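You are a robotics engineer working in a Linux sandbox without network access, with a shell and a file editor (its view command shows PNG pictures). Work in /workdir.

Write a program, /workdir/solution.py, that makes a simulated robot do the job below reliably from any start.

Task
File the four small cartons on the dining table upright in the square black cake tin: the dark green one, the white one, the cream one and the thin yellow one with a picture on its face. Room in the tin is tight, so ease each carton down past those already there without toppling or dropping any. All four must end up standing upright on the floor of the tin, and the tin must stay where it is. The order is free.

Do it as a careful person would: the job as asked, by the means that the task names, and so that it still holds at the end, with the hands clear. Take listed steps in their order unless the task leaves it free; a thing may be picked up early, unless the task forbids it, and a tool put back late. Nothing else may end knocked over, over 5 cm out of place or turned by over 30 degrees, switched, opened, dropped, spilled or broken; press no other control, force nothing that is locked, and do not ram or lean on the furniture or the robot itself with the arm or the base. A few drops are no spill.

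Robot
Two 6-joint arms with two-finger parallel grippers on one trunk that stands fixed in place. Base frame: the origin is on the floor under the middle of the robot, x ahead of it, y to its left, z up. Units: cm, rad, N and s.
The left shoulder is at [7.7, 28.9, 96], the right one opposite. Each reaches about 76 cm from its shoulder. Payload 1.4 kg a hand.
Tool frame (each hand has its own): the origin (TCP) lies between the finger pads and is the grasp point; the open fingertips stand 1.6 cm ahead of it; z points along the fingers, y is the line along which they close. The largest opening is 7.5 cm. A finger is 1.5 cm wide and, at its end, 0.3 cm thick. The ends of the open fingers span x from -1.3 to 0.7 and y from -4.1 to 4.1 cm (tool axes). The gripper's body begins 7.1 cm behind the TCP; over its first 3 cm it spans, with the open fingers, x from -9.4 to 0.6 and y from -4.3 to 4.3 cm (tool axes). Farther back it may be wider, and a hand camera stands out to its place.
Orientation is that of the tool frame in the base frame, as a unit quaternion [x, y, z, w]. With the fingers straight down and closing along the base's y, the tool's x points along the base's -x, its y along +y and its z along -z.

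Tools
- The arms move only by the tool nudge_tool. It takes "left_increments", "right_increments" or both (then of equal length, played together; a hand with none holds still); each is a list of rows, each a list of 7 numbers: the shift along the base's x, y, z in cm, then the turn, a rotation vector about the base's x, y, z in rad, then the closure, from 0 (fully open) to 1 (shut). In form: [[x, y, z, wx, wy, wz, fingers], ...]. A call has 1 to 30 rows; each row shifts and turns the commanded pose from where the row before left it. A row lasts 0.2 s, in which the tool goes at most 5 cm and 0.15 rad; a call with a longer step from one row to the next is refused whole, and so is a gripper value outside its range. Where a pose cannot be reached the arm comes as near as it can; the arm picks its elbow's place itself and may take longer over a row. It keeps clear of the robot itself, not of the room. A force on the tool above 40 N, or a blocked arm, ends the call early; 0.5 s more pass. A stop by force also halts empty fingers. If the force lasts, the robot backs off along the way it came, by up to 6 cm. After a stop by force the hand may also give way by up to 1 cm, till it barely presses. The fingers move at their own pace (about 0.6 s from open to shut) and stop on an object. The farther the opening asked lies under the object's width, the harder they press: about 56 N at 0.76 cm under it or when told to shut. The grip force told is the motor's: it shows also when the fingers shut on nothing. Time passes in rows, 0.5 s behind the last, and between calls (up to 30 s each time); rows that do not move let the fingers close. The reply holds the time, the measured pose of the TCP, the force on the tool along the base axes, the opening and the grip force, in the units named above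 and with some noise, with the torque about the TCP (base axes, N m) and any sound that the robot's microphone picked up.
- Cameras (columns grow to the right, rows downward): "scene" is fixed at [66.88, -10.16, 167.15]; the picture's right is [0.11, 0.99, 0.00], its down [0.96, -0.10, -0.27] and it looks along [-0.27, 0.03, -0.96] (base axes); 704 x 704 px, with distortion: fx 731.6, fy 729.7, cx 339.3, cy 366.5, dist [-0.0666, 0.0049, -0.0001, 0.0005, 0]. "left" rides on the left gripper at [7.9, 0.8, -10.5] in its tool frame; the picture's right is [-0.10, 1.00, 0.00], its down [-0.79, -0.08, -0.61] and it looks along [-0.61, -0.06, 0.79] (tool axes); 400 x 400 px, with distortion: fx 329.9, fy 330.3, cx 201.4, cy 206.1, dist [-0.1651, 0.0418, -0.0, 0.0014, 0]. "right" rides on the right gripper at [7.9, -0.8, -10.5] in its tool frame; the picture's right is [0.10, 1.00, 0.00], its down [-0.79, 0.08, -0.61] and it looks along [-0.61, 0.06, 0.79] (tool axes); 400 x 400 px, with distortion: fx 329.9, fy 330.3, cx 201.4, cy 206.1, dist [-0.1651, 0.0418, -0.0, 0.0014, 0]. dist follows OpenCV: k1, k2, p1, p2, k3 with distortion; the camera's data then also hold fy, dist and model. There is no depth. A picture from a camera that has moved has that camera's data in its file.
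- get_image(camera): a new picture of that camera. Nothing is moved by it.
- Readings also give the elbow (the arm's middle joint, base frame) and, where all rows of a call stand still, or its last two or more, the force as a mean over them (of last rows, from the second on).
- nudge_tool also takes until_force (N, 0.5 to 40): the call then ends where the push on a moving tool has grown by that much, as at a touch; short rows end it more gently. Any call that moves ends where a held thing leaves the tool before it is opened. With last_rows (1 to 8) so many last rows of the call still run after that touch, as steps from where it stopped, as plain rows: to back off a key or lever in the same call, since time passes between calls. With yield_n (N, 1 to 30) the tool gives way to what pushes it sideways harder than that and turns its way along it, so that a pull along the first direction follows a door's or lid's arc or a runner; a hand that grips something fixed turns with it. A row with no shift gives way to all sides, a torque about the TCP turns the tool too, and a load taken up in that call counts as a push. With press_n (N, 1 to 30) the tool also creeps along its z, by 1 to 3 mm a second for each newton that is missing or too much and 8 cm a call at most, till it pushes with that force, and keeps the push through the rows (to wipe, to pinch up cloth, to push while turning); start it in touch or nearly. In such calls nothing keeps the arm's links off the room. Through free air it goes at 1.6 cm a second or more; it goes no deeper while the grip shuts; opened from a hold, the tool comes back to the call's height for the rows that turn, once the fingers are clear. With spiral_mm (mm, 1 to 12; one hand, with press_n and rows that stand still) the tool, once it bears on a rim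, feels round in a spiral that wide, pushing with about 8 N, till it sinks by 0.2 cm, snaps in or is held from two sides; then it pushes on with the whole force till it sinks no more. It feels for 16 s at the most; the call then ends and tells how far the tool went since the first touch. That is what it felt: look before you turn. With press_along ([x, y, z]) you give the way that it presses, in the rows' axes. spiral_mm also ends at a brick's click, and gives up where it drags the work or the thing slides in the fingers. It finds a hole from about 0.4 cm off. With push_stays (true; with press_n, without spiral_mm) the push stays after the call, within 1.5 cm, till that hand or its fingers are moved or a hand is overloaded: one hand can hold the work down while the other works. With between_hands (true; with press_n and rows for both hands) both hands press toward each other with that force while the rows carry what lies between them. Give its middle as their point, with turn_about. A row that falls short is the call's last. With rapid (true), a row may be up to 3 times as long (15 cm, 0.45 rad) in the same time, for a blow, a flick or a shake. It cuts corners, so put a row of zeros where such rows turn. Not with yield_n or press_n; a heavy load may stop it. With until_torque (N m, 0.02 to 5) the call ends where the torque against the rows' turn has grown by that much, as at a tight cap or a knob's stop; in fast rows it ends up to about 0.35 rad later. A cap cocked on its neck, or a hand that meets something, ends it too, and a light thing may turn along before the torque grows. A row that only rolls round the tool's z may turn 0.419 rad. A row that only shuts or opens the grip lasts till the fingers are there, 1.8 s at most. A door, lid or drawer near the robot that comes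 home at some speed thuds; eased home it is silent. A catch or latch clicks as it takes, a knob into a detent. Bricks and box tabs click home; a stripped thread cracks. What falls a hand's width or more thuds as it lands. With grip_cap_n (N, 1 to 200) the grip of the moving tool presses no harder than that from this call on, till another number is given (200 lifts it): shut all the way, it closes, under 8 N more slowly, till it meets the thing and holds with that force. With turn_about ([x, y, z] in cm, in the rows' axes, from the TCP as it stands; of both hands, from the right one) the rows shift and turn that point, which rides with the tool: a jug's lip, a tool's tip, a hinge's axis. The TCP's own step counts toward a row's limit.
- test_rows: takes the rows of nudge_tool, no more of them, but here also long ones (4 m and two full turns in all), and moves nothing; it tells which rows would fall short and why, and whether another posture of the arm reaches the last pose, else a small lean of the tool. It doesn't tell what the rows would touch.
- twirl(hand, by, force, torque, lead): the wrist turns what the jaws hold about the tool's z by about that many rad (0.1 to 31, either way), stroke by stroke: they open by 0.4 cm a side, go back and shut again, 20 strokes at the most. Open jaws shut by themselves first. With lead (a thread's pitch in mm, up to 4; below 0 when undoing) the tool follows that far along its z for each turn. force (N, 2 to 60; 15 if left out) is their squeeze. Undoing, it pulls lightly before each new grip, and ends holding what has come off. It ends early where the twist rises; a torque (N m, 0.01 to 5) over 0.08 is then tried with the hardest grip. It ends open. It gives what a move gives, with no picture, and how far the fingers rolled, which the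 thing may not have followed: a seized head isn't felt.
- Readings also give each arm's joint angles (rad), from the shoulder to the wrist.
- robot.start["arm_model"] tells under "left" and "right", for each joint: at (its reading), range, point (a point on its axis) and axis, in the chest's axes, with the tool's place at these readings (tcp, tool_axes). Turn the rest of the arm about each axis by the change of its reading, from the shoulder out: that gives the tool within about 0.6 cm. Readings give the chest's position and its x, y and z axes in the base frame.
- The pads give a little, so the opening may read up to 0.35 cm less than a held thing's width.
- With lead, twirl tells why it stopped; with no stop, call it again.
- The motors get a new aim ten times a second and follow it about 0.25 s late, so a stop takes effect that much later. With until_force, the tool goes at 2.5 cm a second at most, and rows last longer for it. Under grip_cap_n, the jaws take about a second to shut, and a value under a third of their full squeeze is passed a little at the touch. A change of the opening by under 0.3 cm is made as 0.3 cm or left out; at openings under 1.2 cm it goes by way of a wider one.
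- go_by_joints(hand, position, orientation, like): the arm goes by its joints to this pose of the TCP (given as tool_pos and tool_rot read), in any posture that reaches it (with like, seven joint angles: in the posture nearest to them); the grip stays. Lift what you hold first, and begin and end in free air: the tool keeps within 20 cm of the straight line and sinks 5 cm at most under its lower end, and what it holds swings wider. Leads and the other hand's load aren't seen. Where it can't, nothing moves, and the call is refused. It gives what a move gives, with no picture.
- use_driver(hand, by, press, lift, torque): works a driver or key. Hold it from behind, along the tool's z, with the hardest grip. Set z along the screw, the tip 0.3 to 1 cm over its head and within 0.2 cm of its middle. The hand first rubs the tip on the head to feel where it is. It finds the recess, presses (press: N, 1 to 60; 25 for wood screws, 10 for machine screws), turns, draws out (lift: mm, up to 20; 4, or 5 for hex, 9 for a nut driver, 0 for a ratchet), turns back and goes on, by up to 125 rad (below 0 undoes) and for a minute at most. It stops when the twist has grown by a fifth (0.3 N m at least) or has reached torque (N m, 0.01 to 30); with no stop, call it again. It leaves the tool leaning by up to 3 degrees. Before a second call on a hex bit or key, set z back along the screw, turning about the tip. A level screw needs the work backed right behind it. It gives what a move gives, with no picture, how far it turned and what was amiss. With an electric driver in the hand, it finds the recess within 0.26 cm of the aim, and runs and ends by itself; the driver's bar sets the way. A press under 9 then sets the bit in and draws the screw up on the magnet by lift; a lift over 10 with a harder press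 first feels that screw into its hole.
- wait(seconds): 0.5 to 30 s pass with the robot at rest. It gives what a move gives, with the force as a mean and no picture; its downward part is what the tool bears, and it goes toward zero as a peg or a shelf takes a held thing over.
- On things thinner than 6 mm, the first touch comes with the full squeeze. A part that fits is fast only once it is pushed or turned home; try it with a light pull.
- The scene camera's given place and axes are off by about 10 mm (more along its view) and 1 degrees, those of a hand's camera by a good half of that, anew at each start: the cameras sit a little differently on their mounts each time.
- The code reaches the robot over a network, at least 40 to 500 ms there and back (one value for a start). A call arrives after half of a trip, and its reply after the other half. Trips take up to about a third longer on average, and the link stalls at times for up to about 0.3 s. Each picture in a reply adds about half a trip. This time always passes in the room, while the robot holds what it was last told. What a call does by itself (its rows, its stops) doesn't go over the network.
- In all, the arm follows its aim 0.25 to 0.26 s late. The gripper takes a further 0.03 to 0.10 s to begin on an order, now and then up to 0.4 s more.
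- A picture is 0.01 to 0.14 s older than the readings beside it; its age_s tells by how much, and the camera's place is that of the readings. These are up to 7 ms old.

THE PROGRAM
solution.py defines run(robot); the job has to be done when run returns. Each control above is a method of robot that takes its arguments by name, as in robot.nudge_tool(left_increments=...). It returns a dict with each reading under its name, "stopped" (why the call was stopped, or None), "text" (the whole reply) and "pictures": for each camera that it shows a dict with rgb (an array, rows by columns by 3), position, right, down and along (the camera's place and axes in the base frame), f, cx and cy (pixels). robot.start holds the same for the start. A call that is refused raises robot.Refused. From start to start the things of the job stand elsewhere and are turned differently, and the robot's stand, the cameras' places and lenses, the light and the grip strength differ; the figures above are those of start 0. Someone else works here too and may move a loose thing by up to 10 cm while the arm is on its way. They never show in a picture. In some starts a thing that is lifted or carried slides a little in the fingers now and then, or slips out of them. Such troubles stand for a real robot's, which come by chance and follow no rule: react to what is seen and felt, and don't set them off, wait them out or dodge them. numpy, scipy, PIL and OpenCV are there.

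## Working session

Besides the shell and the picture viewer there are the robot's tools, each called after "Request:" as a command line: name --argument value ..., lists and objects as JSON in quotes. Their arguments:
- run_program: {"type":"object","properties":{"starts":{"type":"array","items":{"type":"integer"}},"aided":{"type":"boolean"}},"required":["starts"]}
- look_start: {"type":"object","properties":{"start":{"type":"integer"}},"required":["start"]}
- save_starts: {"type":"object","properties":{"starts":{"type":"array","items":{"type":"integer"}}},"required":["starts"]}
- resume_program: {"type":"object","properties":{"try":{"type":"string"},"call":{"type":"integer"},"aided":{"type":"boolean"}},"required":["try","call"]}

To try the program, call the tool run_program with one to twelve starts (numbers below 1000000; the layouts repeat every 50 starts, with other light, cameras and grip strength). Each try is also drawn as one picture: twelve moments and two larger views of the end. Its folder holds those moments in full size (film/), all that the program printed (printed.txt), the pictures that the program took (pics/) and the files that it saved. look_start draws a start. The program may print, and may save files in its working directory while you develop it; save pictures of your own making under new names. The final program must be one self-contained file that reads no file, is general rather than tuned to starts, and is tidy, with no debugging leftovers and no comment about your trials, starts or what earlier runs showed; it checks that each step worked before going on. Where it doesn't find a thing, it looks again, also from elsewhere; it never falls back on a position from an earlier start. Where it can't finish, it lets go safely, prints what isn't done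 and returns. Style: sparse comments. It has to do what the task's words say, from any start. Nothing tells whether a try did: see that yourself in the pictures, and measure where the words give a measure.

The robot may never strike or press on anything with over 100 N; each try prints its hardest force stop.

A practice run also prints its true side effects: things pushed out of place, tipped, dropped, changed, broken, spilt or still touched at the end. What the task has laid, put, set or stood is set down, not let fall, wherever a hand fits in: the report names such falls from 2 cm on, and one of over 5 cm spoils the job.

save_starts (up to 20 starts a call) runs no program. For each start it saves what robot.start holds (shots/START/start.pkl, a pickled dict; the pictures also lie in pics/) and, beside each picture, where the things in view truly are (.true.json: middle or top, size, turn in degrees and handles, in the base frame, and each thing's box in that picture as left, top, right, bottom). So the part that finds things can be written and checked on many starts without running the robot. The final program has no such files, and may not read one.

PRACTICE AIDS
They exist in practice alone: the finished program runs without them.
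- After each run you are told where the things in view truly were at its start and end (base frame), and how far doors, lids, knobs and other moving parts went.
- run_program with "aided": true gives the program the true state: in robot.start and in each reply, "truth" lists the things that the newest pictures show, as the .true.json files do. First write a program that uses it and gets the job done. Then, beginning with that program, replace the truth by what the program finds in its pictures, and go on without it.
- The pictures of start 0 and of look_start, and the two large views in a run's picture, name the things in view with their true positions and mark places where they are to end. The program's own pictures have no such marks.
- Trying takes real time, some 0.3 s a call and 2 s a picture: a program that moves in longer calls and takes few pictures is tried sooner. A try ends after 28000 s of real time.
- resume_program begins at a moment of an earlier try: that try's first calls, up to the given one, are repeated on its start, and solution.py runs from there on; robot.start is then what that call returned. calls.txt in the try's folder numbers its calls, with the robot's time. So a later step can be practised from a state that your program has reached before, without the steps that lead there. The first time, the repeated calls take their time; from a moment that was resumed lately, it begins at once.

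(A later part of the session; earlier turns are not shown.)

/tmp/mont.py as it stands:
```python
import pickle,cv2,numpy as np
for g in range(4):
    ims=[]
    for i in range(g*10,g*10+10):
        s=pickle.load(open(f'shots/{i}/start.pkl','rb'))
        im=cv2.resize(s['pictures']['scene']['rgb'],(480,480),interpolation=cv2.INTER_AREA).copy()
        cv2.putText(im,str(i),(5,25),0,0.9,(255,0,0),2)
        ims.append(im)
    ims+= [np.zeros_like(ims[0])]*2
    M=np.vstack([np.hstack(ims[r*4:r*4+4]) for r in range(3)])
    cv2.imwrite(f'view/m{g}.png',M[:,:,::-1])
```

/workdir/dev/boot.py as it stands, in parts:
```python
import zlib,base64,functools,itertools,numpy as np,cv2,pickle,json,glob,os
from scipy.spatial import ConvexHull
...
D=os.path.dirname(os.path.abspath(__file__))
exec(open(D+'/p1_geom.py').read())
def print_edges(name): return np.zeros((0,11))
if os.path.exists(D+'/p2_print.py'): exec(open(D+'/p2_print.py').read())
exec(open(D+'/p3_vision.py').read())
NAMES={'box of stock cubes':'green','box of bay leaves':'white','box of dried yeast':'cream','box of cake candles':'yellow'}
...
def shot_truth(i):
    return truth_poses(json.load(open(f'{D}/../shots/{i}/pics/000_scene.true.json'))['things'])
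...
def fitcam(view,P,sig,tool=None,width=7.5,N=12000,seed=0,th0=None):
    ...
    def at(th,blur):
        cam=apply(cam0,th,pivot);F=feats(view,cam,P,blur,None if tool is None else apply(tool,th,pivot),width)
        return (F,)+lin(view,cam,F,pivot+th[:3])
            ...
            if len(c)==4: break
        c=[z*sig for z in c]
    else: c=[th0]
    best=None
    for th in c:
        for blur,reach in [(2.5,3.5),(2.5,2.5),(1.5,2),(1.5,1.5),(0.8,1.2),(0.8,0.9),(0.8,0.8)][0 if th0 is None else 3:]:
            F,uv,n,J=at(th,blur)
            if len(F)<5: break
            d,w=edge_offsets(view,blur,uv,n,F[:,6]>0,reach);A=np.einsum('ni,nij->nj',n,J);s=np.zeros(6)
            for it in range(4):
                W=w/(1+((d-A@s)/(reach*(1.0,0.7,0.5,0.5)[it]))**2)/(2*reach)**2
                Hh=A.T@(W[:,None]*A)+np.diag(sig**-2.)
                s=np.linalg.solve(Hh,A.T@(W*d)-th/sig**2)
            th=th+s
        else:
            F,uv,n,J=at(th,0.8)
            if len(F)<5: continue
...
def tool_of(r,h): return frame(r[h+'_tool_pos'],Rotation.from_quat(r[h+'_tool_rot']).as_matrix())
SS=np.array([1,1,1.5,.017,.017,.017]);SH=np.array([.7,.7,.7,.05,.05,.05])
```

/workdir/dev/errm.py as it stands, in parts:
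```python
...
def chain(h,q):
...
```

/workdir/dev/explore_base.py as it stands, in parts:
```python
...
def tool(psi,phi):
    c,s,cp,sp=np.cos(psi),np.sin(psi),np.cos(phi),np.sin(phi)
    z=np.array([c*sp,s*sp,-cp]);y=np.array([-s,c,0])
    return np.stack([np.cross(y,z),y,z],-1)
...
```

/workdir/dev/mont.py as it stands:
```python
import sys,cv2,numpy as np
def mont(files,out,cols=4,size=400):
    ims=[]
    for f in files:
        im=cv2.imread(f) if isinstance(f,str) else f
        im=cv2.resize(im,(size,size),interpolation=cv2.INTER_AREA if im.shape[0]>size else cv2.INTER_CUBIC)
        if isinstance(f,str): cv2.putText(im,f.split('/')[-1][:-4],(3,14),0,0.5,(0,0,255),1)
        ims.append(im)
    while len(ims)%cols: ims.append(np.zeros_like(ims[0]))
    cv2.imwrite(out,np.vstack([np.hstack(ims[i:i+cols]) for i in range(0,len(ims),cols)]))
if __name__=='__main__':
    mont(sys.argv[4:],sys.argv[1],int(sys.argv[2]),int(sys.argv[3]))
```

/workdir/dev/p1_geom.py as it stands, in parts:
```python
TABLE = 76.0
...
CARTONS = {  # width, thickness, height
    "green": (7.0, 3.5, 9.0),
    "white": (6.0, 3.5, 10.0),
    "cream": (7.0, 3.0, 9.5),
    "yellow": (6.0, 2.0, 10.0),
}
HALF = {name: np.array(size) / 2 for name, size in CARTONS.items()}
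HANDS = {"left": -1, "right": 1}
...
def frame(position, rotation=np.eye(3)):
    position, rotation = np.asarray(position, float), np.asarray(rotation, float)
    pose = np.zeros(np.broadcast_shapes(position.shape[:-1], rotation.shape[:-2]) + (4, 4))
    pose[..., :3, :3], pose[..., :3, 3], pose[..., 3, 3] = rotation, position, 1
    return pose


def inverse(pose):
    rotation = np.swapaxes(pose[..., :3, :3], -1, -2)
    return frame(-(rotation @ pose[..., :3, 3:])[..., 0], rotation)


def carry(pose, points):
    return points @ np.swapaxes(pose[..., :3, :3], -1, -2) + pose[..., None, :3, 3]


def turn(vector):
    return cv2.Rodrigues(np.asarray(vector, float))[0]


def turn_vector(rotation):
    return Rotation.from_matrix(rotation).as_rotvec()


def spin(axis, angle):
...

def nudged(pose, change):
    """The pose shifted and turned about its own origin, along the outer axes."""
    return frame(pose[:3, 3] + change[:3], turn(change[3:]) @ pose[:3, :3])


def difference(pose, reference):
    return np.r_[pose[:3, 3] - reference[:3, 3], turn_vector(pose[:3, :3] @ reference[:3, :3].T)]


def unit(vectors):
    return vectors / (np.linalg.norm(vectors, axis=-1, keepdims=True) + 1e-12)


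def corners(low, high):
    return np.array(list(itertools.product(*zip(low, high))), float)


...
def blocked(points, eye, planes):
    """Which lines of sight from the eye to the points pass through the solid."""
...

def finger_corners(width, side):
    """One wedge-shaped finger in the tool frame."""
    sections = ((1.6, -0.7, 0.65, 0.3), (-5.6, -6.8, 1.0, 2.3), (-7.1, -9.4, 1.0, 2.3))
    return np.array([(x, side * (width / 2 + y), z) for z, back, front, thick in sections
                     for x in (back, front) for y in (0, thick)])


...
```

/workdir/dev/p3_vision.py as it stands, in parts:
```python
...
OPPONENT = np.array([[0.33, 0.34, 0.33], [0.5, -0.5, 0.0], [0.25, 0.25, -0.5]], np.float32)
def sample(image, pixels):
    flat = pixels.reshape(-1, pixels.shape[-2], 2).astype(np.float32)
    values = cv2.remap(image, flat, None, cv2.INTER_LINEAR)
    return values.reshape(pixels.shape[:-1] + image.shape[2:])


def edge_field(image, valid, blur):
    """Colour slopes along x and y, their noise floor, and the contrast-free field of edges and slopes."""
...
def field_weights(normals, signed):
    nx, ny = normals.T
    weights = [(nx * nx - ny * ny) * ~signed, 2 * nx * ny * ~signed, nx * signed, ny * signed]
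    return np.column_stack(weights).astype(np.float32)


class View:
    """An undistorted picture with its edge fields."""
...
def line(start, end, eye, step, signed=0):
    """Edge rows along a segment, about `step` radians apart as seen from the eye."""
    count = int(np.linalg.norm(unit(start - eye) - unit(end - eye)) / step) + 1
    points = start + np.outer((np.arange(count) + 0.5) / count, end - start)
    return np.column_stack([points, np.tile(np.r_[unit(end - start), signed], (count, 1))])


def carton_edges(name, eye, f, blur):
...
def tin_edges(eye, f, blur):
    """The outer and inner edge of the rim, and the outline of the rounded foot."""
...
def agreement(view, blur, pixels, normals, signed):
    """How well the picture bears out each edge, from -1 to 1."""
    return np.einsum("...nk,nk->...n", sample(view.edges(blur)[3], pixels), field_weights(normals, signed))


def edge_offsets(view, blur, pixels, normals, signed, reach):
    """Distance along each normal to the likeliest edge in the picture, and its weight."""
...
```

View /workdir/view/b.png

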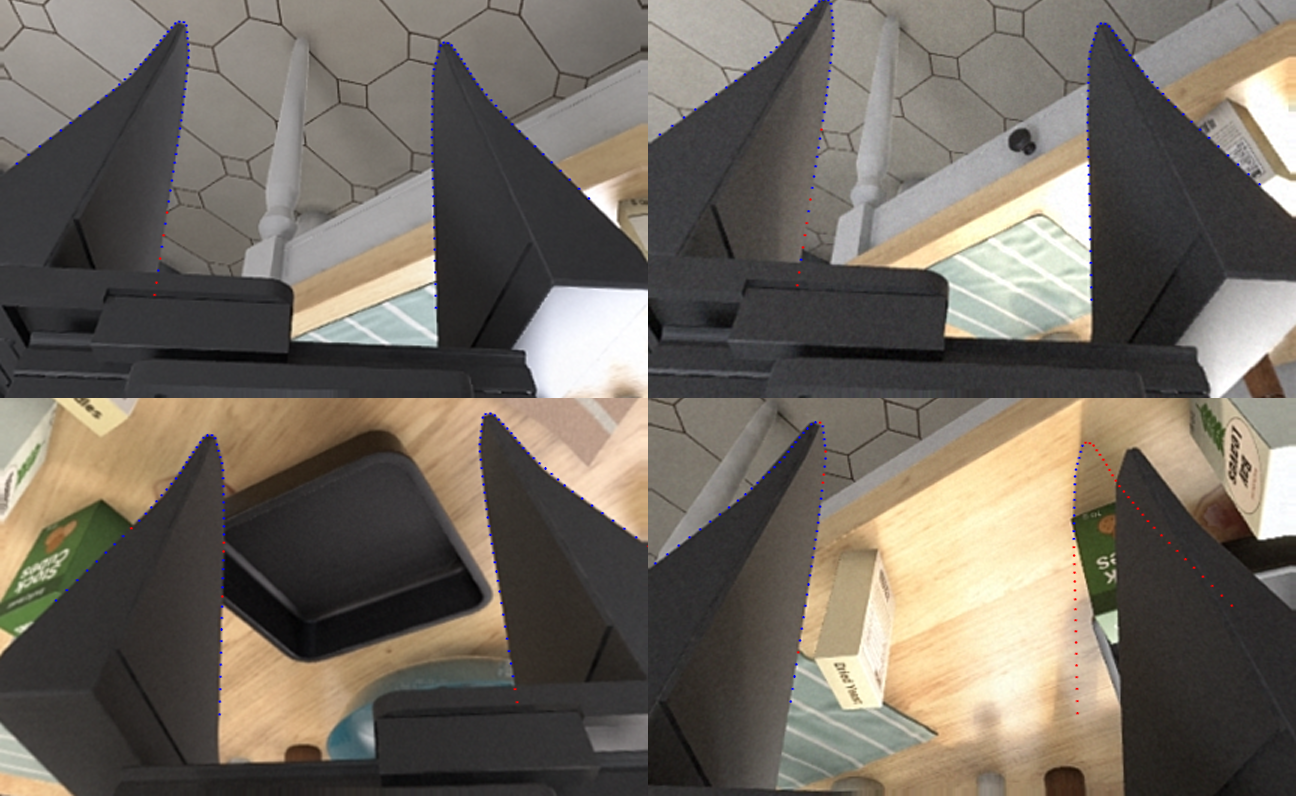

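```bash
cd /workdir/dev; python3 - <<'E'
from boot import *
from errm import chain
from kin import ik
np.set_printoptions(precision=3)
for run in ['004_start0','004_start11']:
    L=pickle.load(open(f'../runs/{run}/log.pkl','rb'))
    for h in HANDS:
        M=[];Dq=[];M2=[]
        for tag,cam,o in L:
            if cam!=h or 'reading' not in o: continue
            p=o['pictures'][h];C=frame(p['position'],Rotation.from_matrix(np.column_stack([p['right'],p['down'],p['along']])).as_matrix())
            T=tool_of(o['reading'],h);m=inverse(T)@C;M.append(np.r_[m[:3,3],np.degrees(turn_vector(m[:3,:3]))])
            q=np.delete(o['reading'][h+'_joint angles'],2);Dq.append(difference(T,chain(h,q)[2])*[1,1,1,57,57,57])
        print(run,h,np.mean(M,0),np.std(M,0),'\n   fk',np.mean(Dq,0),np.std(Dq,0))
print({k:v for k,v in p.items() if k!='rgb'})
M=[]
for i in range(40):
    s=pickle.load(open(f'../shots/{i}/start.pkl','rb'))
    for h in HANDS:
        p=s['pictures'][h];C=frame(p['position'],Rotation.from_matrix(np.column_stack([p['right'],p['down'],p['along']])).as_matrix())
        m=inverse(tool_of(s,h))@C;q=np.delete(s[h+'_joint angles'],2);M.append(np.r_[m[:3,3],np.degrees(turn_vector(m[:3,:3])),difference(tool_of(s,h),chain(h,q)[2])*[1,1,1,57,57,57],s[h+'_tool_pos']])
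M=np.array(M)
for k in(0,1): print(M[k::2].mean(0),'\n',M[k::2].std(0),'\n',M[k::2,12:].min(0),M[k::2,12:].max(0))
print([k for k in s if k not in('pictures',)])
E
```

```text
004_start0 left [  7.946   0.735 -10.503 -28.498 -31.319  91.568] [0.032 0.03  0.022 0.067 0.052 0.047] 
   fk [-0.003 -0.005  0.002 -0.015  0.022 -0.029] [0.026 0.025 0.023 0.067 0.067 0.065]
004_start0 right [  7.905  -0.802 -10.474 -30.589 -27.605  80.971] [0.03  0.019 0.015 0.085 0.089 0.082] 
   fk [ 0.012 -0.008  0.006  0.006 -0.012 -0.016] [0.02  0.029 0.024 0.07  0.055 0.062]
004_start11 left [  7.939   0.746 -10.507 -28.401 -31.388  91.837] [0.02  0.029 0.016 0.062 0.058 0.041] 
   fk [-0.004 -0.01   0.008 -0.014 -0.023 -0.041] [0.02  0.021 0.032 0.057 0.058 0.074]
004_start11 right [  7.917  -0.806 -10.487 -30.519 -27.76   81.173] [0.023 0.019 0.017 0.053 0.054 0.051] 
   fk [ 0.005 -0.008  0.     0.002  0.011 -0.004] [0.025 0.026 0.039 0.059 0.076 0.052]
{'position': array([ 51.07,  -5.22, 106.99]), 'right': array([-0.017,  0.159,  0.987]), 'down': array([ 0.241, -0.957,  0.158]), 'along': array([ 0.97 ,  0.241, -0.022]), 'f': 329.9, 'cx': 201.4, 'cy': 206.1, 'fy': 330.3, 'dist': array([-0.165,  0.042, -0.   ,  0.001,  0.   ]), 'model': 'radial', 'age_s': 0.026}
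[  7.923   0.782 -10.493 -28.442 -31.349  91.756   0.004  -0.002  -0.001   0.002  -0.011   0.     31.002  13.044  97.591] 
 [0.036 0.038 0.013 0.075 0.075 0.065 0.021 0.024 0.025 0.052 0.072 0.057 2.713 4.436 2.64 ] 
 [25.07  5.03 95.02] [ 36.04  25.96 102.18]
[  7.913  -0.781 -10.462 -30.586 -27.699  81.083   0.001   0.      0.001  -0.003  -0.     -0.024  30.888 -31.712  96.921] 
 [ 0.11   0.033  0.126  0.065  0.058  0.072  0.027  0.02   0.022  0.068  0.067  0.058  3.788 16.429  2.089] 
 [ 24.38 -55.28  94.81] [ 36.23  -8.49 101.85]
['stopped', 'text', 't', 'left_tool_pos', 'left_tool_rot', 'left_ft_force', 'left_torque', 'left_grip_width', 'left_grasp_force', 'left_joint angles', 'left_elbow', 'right_tool_pos', 'right_tool_rot', 'right_ft_force', 'right_torque', 'right_grip_width', 'right_grasp_force', 'right_joint angles', 'right_elbow', 'chest position', 'chest axes', 'arm_model']
```

```bash
cd /workdir/dev; python3 - <<'E'
s=open('p1_geom.py').read()
i=s.index('def finger_corners')
open('old_geom_tail.py','w').write(s[i:])
s=s[:i].rstrip()+'\n'
s=s.replace('''def nudged(pose, change):
    """The pose shifted and turned about its own origin, along the outer axes."""
    return frame(pose[:3, 3] + change[:3], turn(change[3:]) @ pose[:3, :3])


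def difference(pose, reference):
''','''def moved(pose, change):
    """The pose shifted along and turned about its own axes."""
    return pose @ frame(change[:3], turn(change[3:]))


def twists(pose):
    """The motion, about the outer origin, that each of the six small changes of a pose makes."""
    rotation = pose[:3, :3]
    return np.block([[rotation, np.cross(pose[:3, 3], rotation.T).T], [np.zeros((3, 3)), rotation]])


def nudged(pose, change):
    """The pose shifted along and turned about the outer axes."""
    return frame(pose[:3, 3] + change[:3], turn(change[3:]) @ pose[:3, :3])


def difference(pose, reference):
''')
open('p1_geom.py','w').write(s)
E
cat > p1b_arm.py <<'E'
# ---------------------------------------------------------------- the robot's build

UPPER_ARM, FOREARM, BEND = 26.4, np.hypot(24.5, 6.0), np.arctan2(6.0, 24.5)
JOINT_LOW = np.array([-2.583, -1.536, BEND + 0.22, -1.536, 0.035, -2.059])
JOINT_HIGH = np.array([3.019, 2.059, 3.054, 1.536, 3.107, 2.059])
FINGER_OUTLINE = np.array([(-4.45, 0, -4), (-2.8, 0, -1.5), (-1.86, 0, 0), (-1.11, 0, 0.9), (-0.44, 0, 1.6),
                           (0.65, 0, 1.6), (0.65, 0.26, 1.6), (0.7, 0.41, 0.6), (0.75, 0.51, -0.4),
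                           (0.83, 0.9, -2), (0.96, 1.83, -4.5)])


def arm_chain(hand, q):
    """A point on each joint's axis, these axes, and the tool's pose."""
    side = HANDS[hand]
    links = (((6, -30 * side, 96), 2, side, 0), ((2, 0, 0), 1, 1, 0), ((0, 0, UPPER_ARM), 1, 1, np.pi / 2),
             ((24.5, 0, 6), 1, 1, 0), ((7.4, 0, 0), 2, -side, np.pi / 2), ((0, 0, 0), 0, side, 0))
    pose, points, axes = np.eye(4), [], []
    for angle, (offset, axis, sense, zero) in zip(q, links):
        pose = pose @ frame(offset, spin(axis, sense * (angle - zero)))
        points.append(pose[:3, 3])
        axes.append(sense * pose[:3, axis])
    return np.array(points), np.array(axes), pose @ frame((16.63, 0, -4.4), spin(1, np.pi / 2))


def arm_joints(hand, poses):
    """Joint angles for tool poses; for those too far away the elbow comes out straight, beyond its limit."""
    side, x, y, z = HANDS[hand], *np.moveaxis(poses[..., :3, :3], -1, 0)
    wrist = poses[..., :3, 3] - 16.63 * z - 4.4 * x - (6, -30 * side, 96)
    yaw = np.arctan2(wrist[..., 1], wrist[..., 0])
    ahead, aside, down = np.moveaxis((z[..., None, :] @ spin(2, yaw))[..., 0, :] * (1, 1, -1), -1, 0)
    pitch = np.arctan2(down, ahead)
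    normal = (spin(2, yaw) @ spin(1, pitch))[..., 2]
    roll = np.arctan2((y * normal).sum(-1), -(x * normal).sum(-1))
    out = np.hypot(wrist[..., 0], wrist[..., 1]) - 2 - 7.4 * np.cos(pitch)
    rise = wrist[..., 2] + 7.4 * np.sin(pitch)
    bend = np.arccos(np.clip((out ** 2 + rise ** 2 - UPPER_ARM ** 2 - FOREARM ** 2) / (2 * UPPER_ARM * FOREARM), -1, 1))
    shoulder = np.arctan2(out, rise) - np.arctan2(FOREARM * np.sin(bend), UPPER_ARM + FOREARM * np.cos(bend))
    return np.stack([side * yaw, shoulder, bend + BEND, pitch - shoulder - bend - BEND + np.pi / 2,
                     np.pi / 2 - side * np.arcsin(np.clip(aside, -1, 1)), side * roll], -1)


def leeway(q):
    return np.minimum(q - JOINT_LOW, JOINT_HIGH - q).min(-1)


def pointing(position, heading, tilt):
    """A tool pose that closes level, with the fingers tilted from straight down toward the heading."""
    return frame(position, spin(2, heading) @ spin(1, np.pi - np.asarray(tilt)))


def gripper_solids(width):
    """The two fingers and the rack they run on, as corner points in the tool frame."""
    sections = ((1.8, -0.7, 0.8, 0.45), (-5.6, -6.8, 1.1, 2.4))
    finger = np.array([(x, width / 2 + y, z) for z, back, front, thick in sections
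                       for x in (back, front) for y in (0.1, thick)])
    return [finger, finger * (1, -1, 1), corners((-9.4, -8, -10), (1.1, 8, -5.9))]
E
cat > p3b_fit.py <<'E'
def finger_edges(width, eye, f, blur):
    outlines = [(FINGER_OUTLINE + (0, width / 2, 0)) * (1, side, 1) for side in (1, -1)]
    return np.vstack([line(a, b, eye, (4 + 1.5 * blur) / f) for points in outlines for a, b in zip(points, points[1:])])


def thing_edges(name, eye, f, blur):
    return tin_edges(eye, f, blur) if name == "tin" else carton_edges(name, eye, f, blur)


Fit = collections.namedtuple("Fit", "change information quality count score")


def align(view, edges, pose, spread, screens=()):
    """Fits a body's edges to the picture, starting from its pose in the camera frame and that pose's covariance.

    edges(blur) gives the body's edge rows; screens are solids, in the camera frame, that hide them.
    """
    edges, stiffness = functools.cache(edges), np.linalg.inv(spread)

    def project(change, blur):
        placed, rows = moved(pose, change), edges(blur)
        points = carry(placed, rows[:, :3])
        shown = (points[:, 2] > 2) & (sample(view.valid, view.project(points)) > 0.99)
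        for screen in screens:
            shown &= ~blocked(points, np.zeros(3), screen)
        rows, points = rows[shown], points[shown]
        depth = points[:, 2, None, None]
        flow = view.f / depth * (placed[:2, :3] - points[:, :2, None] / depth * placed[2, :3])
        normals = unit((flow @ rows[:, 3:6, None])[:, ::-1, 0] * (1, -1))
        flow = np.concatenate([flow, np.cross(rows[:, None, :3], flow)], 2)
        return view.project(points), normals, rows[:, 6] > 0, flow

    def refine(change, stages):
        for blur, reach in stages:
            pixels, normals, signed, flow = project(change, blur)
            offsets, trust = edge_offsets(view, blur, pixels, normals, signed, reach)
            slopes, step = np.einsum("ni,nij->nj", normals, flow), np.zeros(6)
            for tolerance in (1.0, 0.7, 0.5, 0.5):
                weights = trust / (1 + ((offsets - slopes @ step) / (tolerance * reach)) ** 2) / (2 * reach) ** 2
                information = slopes.T @ (weights[:, None] * slopes)
                step = np.linalg.solve(information + stiffness, slopes.T @ (weights * offsets) - stiffness @ change)
            change = change + step
        borne = agreement(view, blur, *project(change, blur)[:3])
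        return Fit(change, information, borne.sum() / max(len(borne), 1), len(borne),
                   (borne - 0.3).sum() - 0.7 * change @ stiffness @ change)

    root, rng = np.linalg.cholesky(spread), np.random.default_rng(0)
    flow = project(np.zeros(6), 1.5)[3]
    if len(flow) < 12:
        return Fit(np.zeros(6), np.zeros((6, 6)), 0, len(flow), 0)
    doubt = np.sqrt(((flow @ root) ** 2).sum((1, 2)).mean())
    stages = [(2.5, 2.5), (1.5, 2), (1.5, 1.4), (0.9, 1.1), (0.9, 0.9)][int(doubt < 9):]
    blur = stages[0][0] if doubt < 18 else 4.0
    pixels, normals, signed, flow = project(np.zeros(6), blur)
    flow = (flow @ root).reshape(-1, 6)
    metric = flow.T @ flow / max(len(pixels), 1) / blur ** 2
    guesses = np.zeros((1, 6))
    for kept, count, scatter in ((1, 1500 if doubt > 5 else 300, 0), (60, 12, 1), (30, 12, 5)):
        steps = rng.normal(size=(kept, count, 6)) * (np.arange(count) > 0)[:, None]
        steps = steps @ np.linalg.cholesky(np.linalg.inv(scatter * (metric + 2 * np.eye(6)) + 0.7 * np.eye(6))).T
        guesses = (guesses[:kept, None] + steps).reshape(-1, 6)
        shifted = pixels + (guesses @ flow.T).reshape(len(guesses), -1, 2)
        scores = agreement(view, blur, shifted, normals, signed).sum(1) - 0.4 * (guesses ** 2).sum(1)
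        best = np.arange(count) if kept == 1 else scores.reshape(kept, count).argmax(1) + count * np.arange(kept)
        guesses = guesses[best[np.argsort(-scores[best])]]
    starts = []
    for guess in guesses:
        if len(starts) < 3 and all((guess - other) @ metric @ (guess - other) > 2 for other in starts):
            starts.append(guess)
    return max((refine(root @ start, stages) for start in starts), key=lambda fit: fit.score)


def sightings(view, camera, name, rest, count):
    """Likely poses of a thing that rests a given way up, found by sliding its top over a plan of the table."""
    scale, low, size = 4.0, np.array([10.0, -55.0]), (330, 400)
    middle = 0 if name == "tin" else np.abs(rest[2]) @ HALF[name]
    top = TABLE + (4.4 if name == "tin" else 2 * middle)
    plan = np.dstack([*(np.indices(size).T / scale + low).T, np.full(size, top)])
    points = carry(inverse(camera), plan)
    pixels = view.project(points)
    valid = (sample(view.valid, pixels) > 0.99) & (points[..., 2] > 2)
    if valid.sum() < 100:
        return []
    field = edge_field(sample(cv2.GaussianBlur(view.image, (0, 0), 0.7), pixels), valid.astype(np.float32), 0.9)[3]
    rows = thing_edges(name, rest.T @ (0, 0, 1000), 1000 * scale, 0.9)
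    reach = int(np.linalg.norm((rows[:, :3] @ rest.T)[:, :2], axis=1).max() * scale) + 2
    field = cv2.copyMakeBorder(field, *[reach] * 4, cv2.BORDER_CONSTANT)
    yaws = np.radians(np.arange(0, 90, 3) if name == "tin" else np.arange(0, 360, 7.5))
    scores = []
    for yaw in yaws:
        rotation, kernel = spin(2, yaw) @ rest, np.zeros((2 * reach + 1, 2 * reach + 1, 4), np.float32)
        spots = np.round(rows[:, :3] @ rotation.T * scale).astype(int) + reach
        normals = (rows[:, 3:6] @ rotation.T)[:, :2] * (1, -1)
        np.add.at(kernel, (spots[:, 0], spots[:, 1]), field_weights(normals, rows[:, 6] > 0))
        scores.append(cv2.matchTemplate(field, kernel, cv2.TM_CCORR))
    best, turns, poses = np.max(scores, 0), yaws[np.argmax(scores, 0)], []
    for _ in range(count):
        i, j = np.unravel_index(best.argmax(), best.shape)
        poses.append(frame((*plan[i, j, :2], TABLE + middle), spin(2, turns[i, j]) @ rest))
        cv2.circle(best, (int(j), int(i)), int(1.5 * scale), -1e6, -1)
    return poses
E
python3 - <<'E'
s=open('/workdir/dev/p3_vision.py').read()
s=s.replace('''    flat = pixels.reshape(-1, pixels.shape[-2], 2).astype(np.float32)
    values = cv2.remap(image, flat, None, cv2.INTER_LINEAR)
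    return values.reshape(pixels.shape[:-1] + image.shape[2:])''','''    shape = pixels.shape[:-1] + image.shape[2:]
    if not pixels.size:
        return np.zeros(shape, np.float32)
    flat = pixels.reshape(-1, pixels.shape[-2], 2).astype(np.float32)
    return cv2.remap(image, flat, None, cv2.INTER_LINEAR).reshape(shape)''')
open('/workdir/dev/p3_vision.py','w').write(s)
s=open('/workdir/dev/boot.py').read()
s=s.replace("import zlib,","import collections,time,zlib,")
s=s.replace("def print_edges(name): return np.zeros((0,11))\n","exec(open(D+'/old_geom_tail.py').read())\nexec(open(D+'/p1b_arm.py').read())\n")
s=s.replace("exec(open(D+'/p3_vision.py').read())","for _f in ['p3_vision','p3b_fit','p4_world','p5_plan','p6_exec']:\n    if os.path.exists(f'{D}/{_f}.py'): exec(compile(open(f'{D}/{_f}.py').read(),f'{D}/{_f}.py','exec'))")
s=s.replace("SS=np","SS=np")
open('/workdir/dev/boot.py','w').write(s)
E
cat > t_det.py <<'E'
from boot import *
import sys,kin,errm
q=np.array([.3,.4,1.5,.5,1.2,.7])
for h in HANDS:
    a=arm_chain(h,q);b=errm.chain(h,q);assert all(np.allclose(x,y) for x,y in zip(a,b));assert np.allclose(arm_joints(h,a[2]),q),arm_joints(h,a[2])
assert np.allclose(pointing((0,0,0),.4,.7)[:3,:3],kin.tool(.4,.7))
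for i in range(int(sys.argv[1]),40,2):
    s=pickle.load(open(f'../shots/{i}/start.pkl','rb'));P=shot_truth(i);v=View(s['pictures']['scene']);cam=v.nominal;t=time.time();out=''
    for n in ['tin',*CARTONS]:
        res=[]
        for k,p in enumerate(sightings(v,cam,n,np.eye(3),3 if n=='tin' else 6)):
          for flip in([0] if n=='tin' else [0,np.pi]):
            pp=moved(p,np.array([0,0,0,0,0,flip]));eye=(inverse(pp)@cam)[:3,3]
            f=align(v,lambda b:thing_edges(n,eye,v.f,b),inverse(cam)@pp,np.diag(np.array([.3,.3,.5,.01,.01,.08])**2))
            pp=moved(pp,f.change);good=n in P and np.linalg.norm(pp[:2,3]-P[n][:2,3])<3.5 and (n=='tin' or pp[:2,0]@P[n][:2,0]>.9)
            res.append((good,f.quality,k,f.count))
        g=max([r for r in res if r[0]],default=(0,0,9,0),key=lambda r:r[1]);b=max([r[1] for r in res if not r[0]],default=0)
        out+=f' {n[0]}{"" if n in P else "-"} {g[1]:.2f}#{g[2]}/{b:.2f}{"!" if b>g[1]-.1 else " "}'
    print(f'{i:2d}',out,round(time.time()-t,1),flush=True)
E
export OMP_NUM_THREADS=1 OPENBLAS_NUM_THREADS=1; (python3 t_det.py 0 > /tmp/a0 2>&1 & python3 t_det.py 1 > /tmp/a1 2>&1; wait); cat /tmp/a0 /tmp/a1 | sort -n
```

```text
 0  t 0.94#0/0.00  g 0.89#0/0.84! w 0.91#0/0.80  c 0.93#0/0.87! y 0.90#0/0.55  5.4
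 1  t 0.91#1/0.00  g 0.93#0/0.85! w 0.90#0/0.76  c 0.84#1/0.80! y 0.79#0/0.77! 5.2
 2  t 0.89#1/0.00  g 0.89#0/0.82! w 0.84#0/0.63  c 0.82#0/0.77! y 0.79#0/0.67  5.1
 3  t 0.87#2/0.00  g 0.93#0/0.84! w 0.89#0/0.64  c 0.88#0/0.80! y 0.81#0/0.75! 5.2
 4  t 0.71#1/0.26  g 0.86#0/0.75  w 0.84#0/0.65  c 0.84#0/0.62  y 0.00#9/0.55! 5.3
 5  t 0.87#1/0.46  g 0.94#0/0.85! w 0.88#0/0.78  c 0.88#0/0.57  y 0.76#0/0.68! 5.4
 6  t 0.72#1/0.39  g 0.85#0/0.58  w 0.85#0/0.73  c 0.82#0/0.68  y 0.46#5/0.43! 5.2
 7  t 0.91#0/0.00  g 0.97#0/0.86  w 0.90#0/0.74  c 0.86#0/0.80! y 0.76#0/0.65  5.1
 8  t 0.73#0/0.38  g 0.82#0/0.54  w 0.81#0/0.67  c 0.85#0/0.67  y 0.78#0/0.71! 4.9
 9  t 0.70#0/0.43  g 0.82#0/0.74! w 0.78#0/0.65  c 0.77#0/0.76! y 0.80#0/0.76! 5.0
10  t 0.93#1/0.00  g 0.85#0/0.75! w 0.85#0/0.73  c 0.91#0/0.83! y 0.86#0/0.80! 5.1
11  t 0.88#1/0.00  g 0.90#0/0.80! w 0.98#0/0.77  c 0.85#0/0.79! y 0.89#0/0.78  5.0
12  t 0.84#0/0.00  g 0.95#0/0.86! w 0.89#0/0.80! c 0.00#9/0.37! y 0.90#0/0.80! 4.9
13  t 0.80#2/0.78! g 0.87#0/0.50  w 0.84#0/0.61  c 0.87#0/0.77! y 0.79#0/0.67  5.2
14  t 0.74#0/0.43  g 0.81#0/0.70  w 0.82#0/0.55  c 0.79#0/0.75! y 0.81#0/0.40  4.8
15  t 0.94#0/0.52  g 0.94#0/0.85! w 0.91#0/0.81  c 0.88#0/0.68  y 0.83#0/0.75! 5.0
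16  t 0.74#0/0.00  g 0.71#0/0.65! w 0.84#0/0.68  c 0.68#0/0.50  y 0.62#0/0.62! 4.9
17  t 0.88#0/0.00  g 0.94#0/0.82  w 0.89#0/0.77  c 0.75#0/0.52  y 0.83#0/0.75! 4.9
18  t 0.75#0/0.53  g 0.88#0/0.70  w 0.91#0/0.79  c 0.82#0/0.52  y 0.80#0/0.53  4.9
19  t 0.82#0/0.49  g 0.59#0/0.44  w 0.00#9/0.48! c 0.85#0/0.79! y 0.72#0/0.65! 4.8
20  t 0.94#0/0.00  g 0.85#0/0.63  w 0.84#0/0.63  c 0.87#0/0.81! y 0.86#0/0.55  4.8
21  t 0.80#0/0.00  g 0.89#0/0.81! w 0.89#0/0.81! c 0.86#0/0.74  y 0.78#0/0.72! 4.7
22  t 0.87#0/0.36  g 0.89#0/0.81! w 0.85#0/0.74  c 0.87#0/0.84! y 0.00#9/0.52! 4.7
23  t 0.89#1/0.00  g 0.88#0/0.81! w 0.82#0/0.72  c 0.84#0/0.80! y 0.00#9/0.62! 4.8
24  t 0.64#2/0.00  g 0.91#0/0.82! w 0.92#0/0.81  c 0.86#0/0.73  y 0.86#0/0.78! 4.8
25  t 0.71#0/0.00  g 0.81#0/0.71  w 0.87#0/0.74  c 0.69#0/0.63! y 0.83#0/0.81! 5.0
26  t 0.78#1/0.54  g 0.85#0/0.87! w 0.86#0/0.74  c 0.83#0/0.58  y 0.83#0/0.75! 4.7
27  t 0.72#2/0.00  g 0.82#0/0.74! w 0.89#0/0.75  c 0.84#0/0.50  y 0.90#0/0.85! 5.0
28  t 0.79#1/0.41  g 0.95#0/0.85! w 0.90#0/0.53  c 0.91#0/0.81! y 0.82#0/0.63  4.9
29  t 0.88#1/0.57  g 0.92#0/0.84! w 0.87#0/0.71  c 0.74#0/0.71! y 0.86#0/0.81! 4.7
30  t 0.88#0/0.50  g 0.75#0/0.63  w 0.85#0/0.65  c 0.88#0/0.82! y 0.85#0/0.50  4.9
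31  t 0.90#0/0.49  g 0.85#0/0.77! w 0.86#0/0.72  c 0.93#0/0.90! y 0.81#0/0.57  4.7
32  t 0.91#1/0.00  g 0.86#0/0.77! w 0.69#1/0.62! c 0.87#0/0.47  y 0.84#0/0.74! 5.1
33  t 0.83#0/0.00  g 0.88#0/0.78  w 0.96#0/0.83  c 0.81#0/0.62  y 0.87#0/0.75  4.7
34  t 0.88#0/0.00  g 0.93#0/0.86! w 0.92#0/0.76  c 0.84#0/0.79! y 0.84#0/0.77! 4.8
35  t 0.84#1/0.51  g 0.94#0/0.84! w 0.94#0/0.81  c 0.83#0/0.78! y 0.82#0/0.73! 4.9
36  t 0.88#0/0.49  g 0.93#0/0.81  w 0.98#0/0.86  c 0.85#0/0.51  y 0.85#0/0.73  4.9
37  t 0.86#2/0.00  g 0.91#0/0.82! w 0.92#0/0.80  c 0.86#0/0.73  y 0.74#0/0.61  4.7
38  t 0.74#1/0.00  g 0.90#0/0.60  w 0.85#0/0.73  c 0.79#0/0.74! y 0.85#0/0.79! 4.9
39  t 0.81#1/0.32  g 0.81#0/0.56  w 0.90#0/0.76  c 0.82#0/0.70  y 0.83#0/0.77! 4.7
```

```bash
cd /workdir/dev; python3 - <<'E'
s=open('t_det.py').read()
s=s.replace("res.append((good,f.quality,k,f.count))","res.append((good,f.quality,k,f.count,f.score,n in P and np.linalg.norm(pp[:2,3]-P[n][:2,3])<3.5,min(P,key=lambda m:np.linalg.norm(pp[:2,3]-P[m][:2,3])) if min(np.linalg.norm(pp[:2,3]-P[m][:2,3]) for m in P)<4 else '.'))")
i=s.index("        g=max([r")
s=s[:i]+'''        g=max([r for r in res if r[0]],default=(0,0,9,0,0),key=lambda r:r[1]);b=max([r for r in res if not r[5]],default=(0,0,9,0,0,0,'.'),key=lambda r:r[1]);fl=max([r[4] for r in res if r[5] and not r[0]],default=0)
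        if n!='tin': out+=f' {n[0]} {g[1]*100:.0f}/{b[1]*100:.0f}{b[6][0]} d{g[4]-fl:.0f}'
    print(f'{i:2d}',out,flush=True)
'''
open('t_det.py','w').write(s)
E
export OMP_NUM_THREADS=1 OPENBLAS_NUM_THREADS=1; (python3 t_det.py 0 > /tmp/a0 2>&1 & python3 t_det.py 1 > /tmp/a1 2>&1; wait); cat /tmp/a0 /tmp/a1 | sort -n; python3 mont.py ../view/a.png 3 440 ../shots/{4,6,12,19,22,23}/pics/000_scene.png
```

```text
 0  g 89/47y d7 w 91/53c d12 c 93/44w d7 y 90/55g d44
 1  g 93/46y d9 w 90/59c d14 c 84/62w d4 y 79/49g d9
 2  g 89/39. d8 w 84/47c d39 c 82/45w d6 y 79/62g d36
 3  g 93/57y d11 w 89/36y d39 c 88/43g d8 y 81/58g d7
 4  g 86/30c d16 w 84/36c d41 c 84/46w d56 y 0/55g d0
 5  g 94/40c d13 w 88/45g d14 c 88/47g d37 y 76/53g d10
 6  g 85/28w d34 w 85/39c d16 c 82/48w d45 y 46/43w d5
 7  g 97/52c d13 w 90/48c d19 c 86/40g d8 y 76/65g d37
 8  g 82/41y d29 w 81/51c d13 c 85/57w d13 y 78/45g d23
 9  g 82/50y d24 w 78/55c d12 c 77/52w d-0 y 80/37g d3
10  g 85/47c d13 w 85/43y d16 c 91/43w d10 y 86/44g d8
11  g 90/45y d14 w 98/55c d20 c 85/44w d8 y 89/47w d12
12  g 95/45y d13 w 89/38w d12 c 0/37g d0 y 90/62g d10
13  g 87/42c d61 w 84/54c d32 c 87/45w d15 y 79/45w d46
14  g 81/35c d37 w 82/51c d63 c 79/40w d6 y 81/40g d65
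15  g 94/35y d13 w 91/40g d13 c 88/55w d55 y 83/48w d9
16  g 71/35w d10 w 84/34c d21 c 68/50w d57 y 62/46w d0
17  g 94/49y d13 w 89/45y d14 c 75/52w d27 y 83/50g d9
18  g 88/38y d77 w 91/45c d17 c 82/48w d45 y 80/41w d30
19  g 59/44y d38 w 0/48c d-1 c 85/38y d7 y 72/44. d18
20  g 85/47c d26 w 84/59c d46 c 87/44w d9 y 86/55g d36
21  g 89/46y d8 w 89/46c d8 c 86/58w d27 y 78/50g d5
22  g 89/45c d9 w 85/46c d12 c 87/50w d3 y 0/52g d0
23  g 88/47. d9 w 82/49c d11 c 84/47w d5 y 0/62g d0
24  g 91/41y d10 w 92/42c d11 c 86/58w d28 y 86/55w d7
25  g 81/41y d13 w 87/43g d15 c 69/44w d9 y 83/50w d2
26  g 85/46y d7 w 86/47g d12 c 83/45w d21 y 83/50w d8
27  g 82/47y d40 w 89/43c d19 c 84/47w d46 y 90/38c d6
28  g 95/39c d15 w 90/42c d51 c 91/39w d11 y 82/60w d73
29  g 92/53y d9 w 87/45c d14 c 74/51w d3 y 86/53g d4
30  g 75/39y d15 w 85/42y d42 c 88/46w d7 y 85/49g d36
31  g 85/43. d10 w 86/52c d25 c 93/53w d4 y 81/47c d15
32  g 86/44y d13 w 69/47c d9 c 87/35g d55 y 84/47g d10
33  g 88/44y d12 w 96/47y d10 c 81/50w d40 y 87/48g d11
34  g 93/46y d8 w 92/48y d15 c 84/49w d12 y 84/57g d7
35  g 94/40c d12 w 94/44y d14 c 83/49g d7 y 82/62g d11
36  g 93/48c d14 w 98/43c d12 c 85/51w d45 y 85/53w d13
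37  g 91/41c d13 w 92/53c d16 c 86/49w d14 y 74/58g d38
38  g 90/48y d38 w 85/48c d17 c 79/45w d7 y 85/49g d8
39  g 81/47y d24 w 90/46y d16 c 82/51w d37 y 83/45w d6
```

View /workdir/view/a.png

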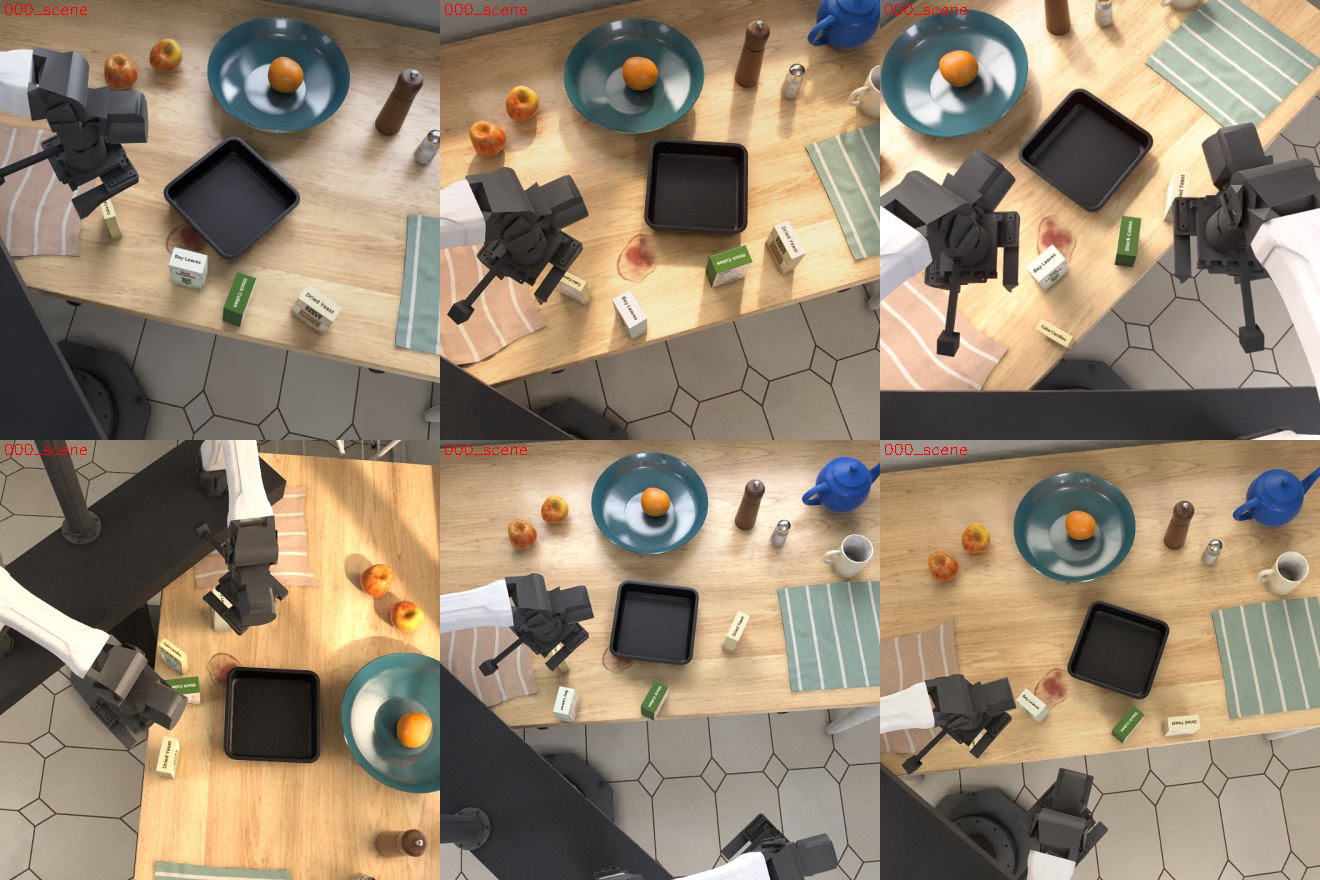

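```bash
cd /workdir/dev; python3 - <<'E'
from boot import *
def ray(i,uv):
    p=pickle.load(open(f'../shots/{i}/start.pkl','rb'))['pictures']['scene'];v=View(p);r=fitcam(v,shot_truth(i),SS);C=r['cam']
    K=np.array([[p['f'],0,p['cx']],[0,p['fy'],p['cy']],[0,0,1]])
    d=cv2.undistortPoints(np.array(uv,float)[:,None],K,np.array(p['dist']))[:,0];return C[:3,3],np.column_stack([d,np.ones(len(d))])@C[:3,:3].T
for i,uv,tag in[(0,[(23,178),(695,115)],'top'),(0,[(41,201),(683,141)],'bottom'),(0,[(26,22)],'back'),(12,[(5,626),(656,622)],'top'),(22,[(2,424),(267,702)],'top'),(4,[(2,365),(192,702)],'top')]:
    o,D=ray(i,uv)
    print(i,tag,o,[[(o+d*(z-o[2])/d[2])[:2].round(1).tolist() for d in D] for z in(84,88,92,96)])
E
```

```text
0 top [ 67.32 -10.39 166.26] [[[15.4, -43.8], [15.3, 44.6]], [[17.9, -42.2], [17.8, 41.9]], [[20.4, -40.5], [20.4, 39.3]], [[22.9, -38.9], [22.9, 36.6]]]
0 bottom [ 67.32 -10.39 166.26] [[[19.0, -41.4], [19.1, 41.9]], [[21.3, -39.9], [21.4, 39.4]], [[23.7, -38.4], [23.8, 36.8]], [[26.0, -36.9], [26.1, 34.3]]]
0 back [ 67.32 -10.39 166.26] [[[-9.3, -43.9]], [[-5.5, -42.2]], [[-1.8, -40.6]], [[1.9, -39.0]]]
12 top [ 19.86  -6.93 167.14] [[[16.1, 28.2], [16.1, -38.4]], [[16.3, 26.5], [16.2, -36.9]], [[16.5, 24.8], [16.4, -35.3]], [[16.6, 23.1], [16.6, -33.8]]]
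22 top [ 20.93 -27.22 208.91] [[[9.7, 24.8], [6.9, -28.5]], [[10.0, 23.2], [7.3, -28.5]], [[10.4, 21.5], [7.8, -28.4]], [[10.7, 19.8], [8.2, -28.4]]]
4 top [ 28.13 -31.92 177.46] [[[17.5, 21.3], [18.5, -21.6]], [[18.0, 19.1], [18.9, -22.1]], [[18.4, 16.8], [19.3, -22.5]], [[18.9, 14.5], [19.7, -22.9]]]
```

```bash
cd /workdir/dev; python3 - <<'E'
from boot import *
import mont
ims=[]
for i in(22,4,19,7,30,9):
    p=pickle.load(open(f'../shots/{i}/start.pkl','rb'))['pictures']['scene'];v=View(p);r=fitcam(v,shot_truth(i),SS);C=r['cam']
    im=np.clip(v.image@np.linalg.inv(OPPONENT.T),0,255);im=(255*(im/255)**0.55).astype(np.uint8)[:,:,::-1].copy()
    for x,z,c in[(16.2,85.3,(0,0,255)),(16.2,79.3,(0,255,0)),(-8,85.3,(255,0,0))]:
        for u in v.project(carry(inverse(C),np.array([[x,y,z] for y in np.arange(-43,44,2.)]))): cv2.circle(im,(int(u[0]),int(u[1])),2,c,-1)
    ims.append(im)
mont.mont(ims,'../view/a.png',3,440)
E
```

```text
(no output)
```

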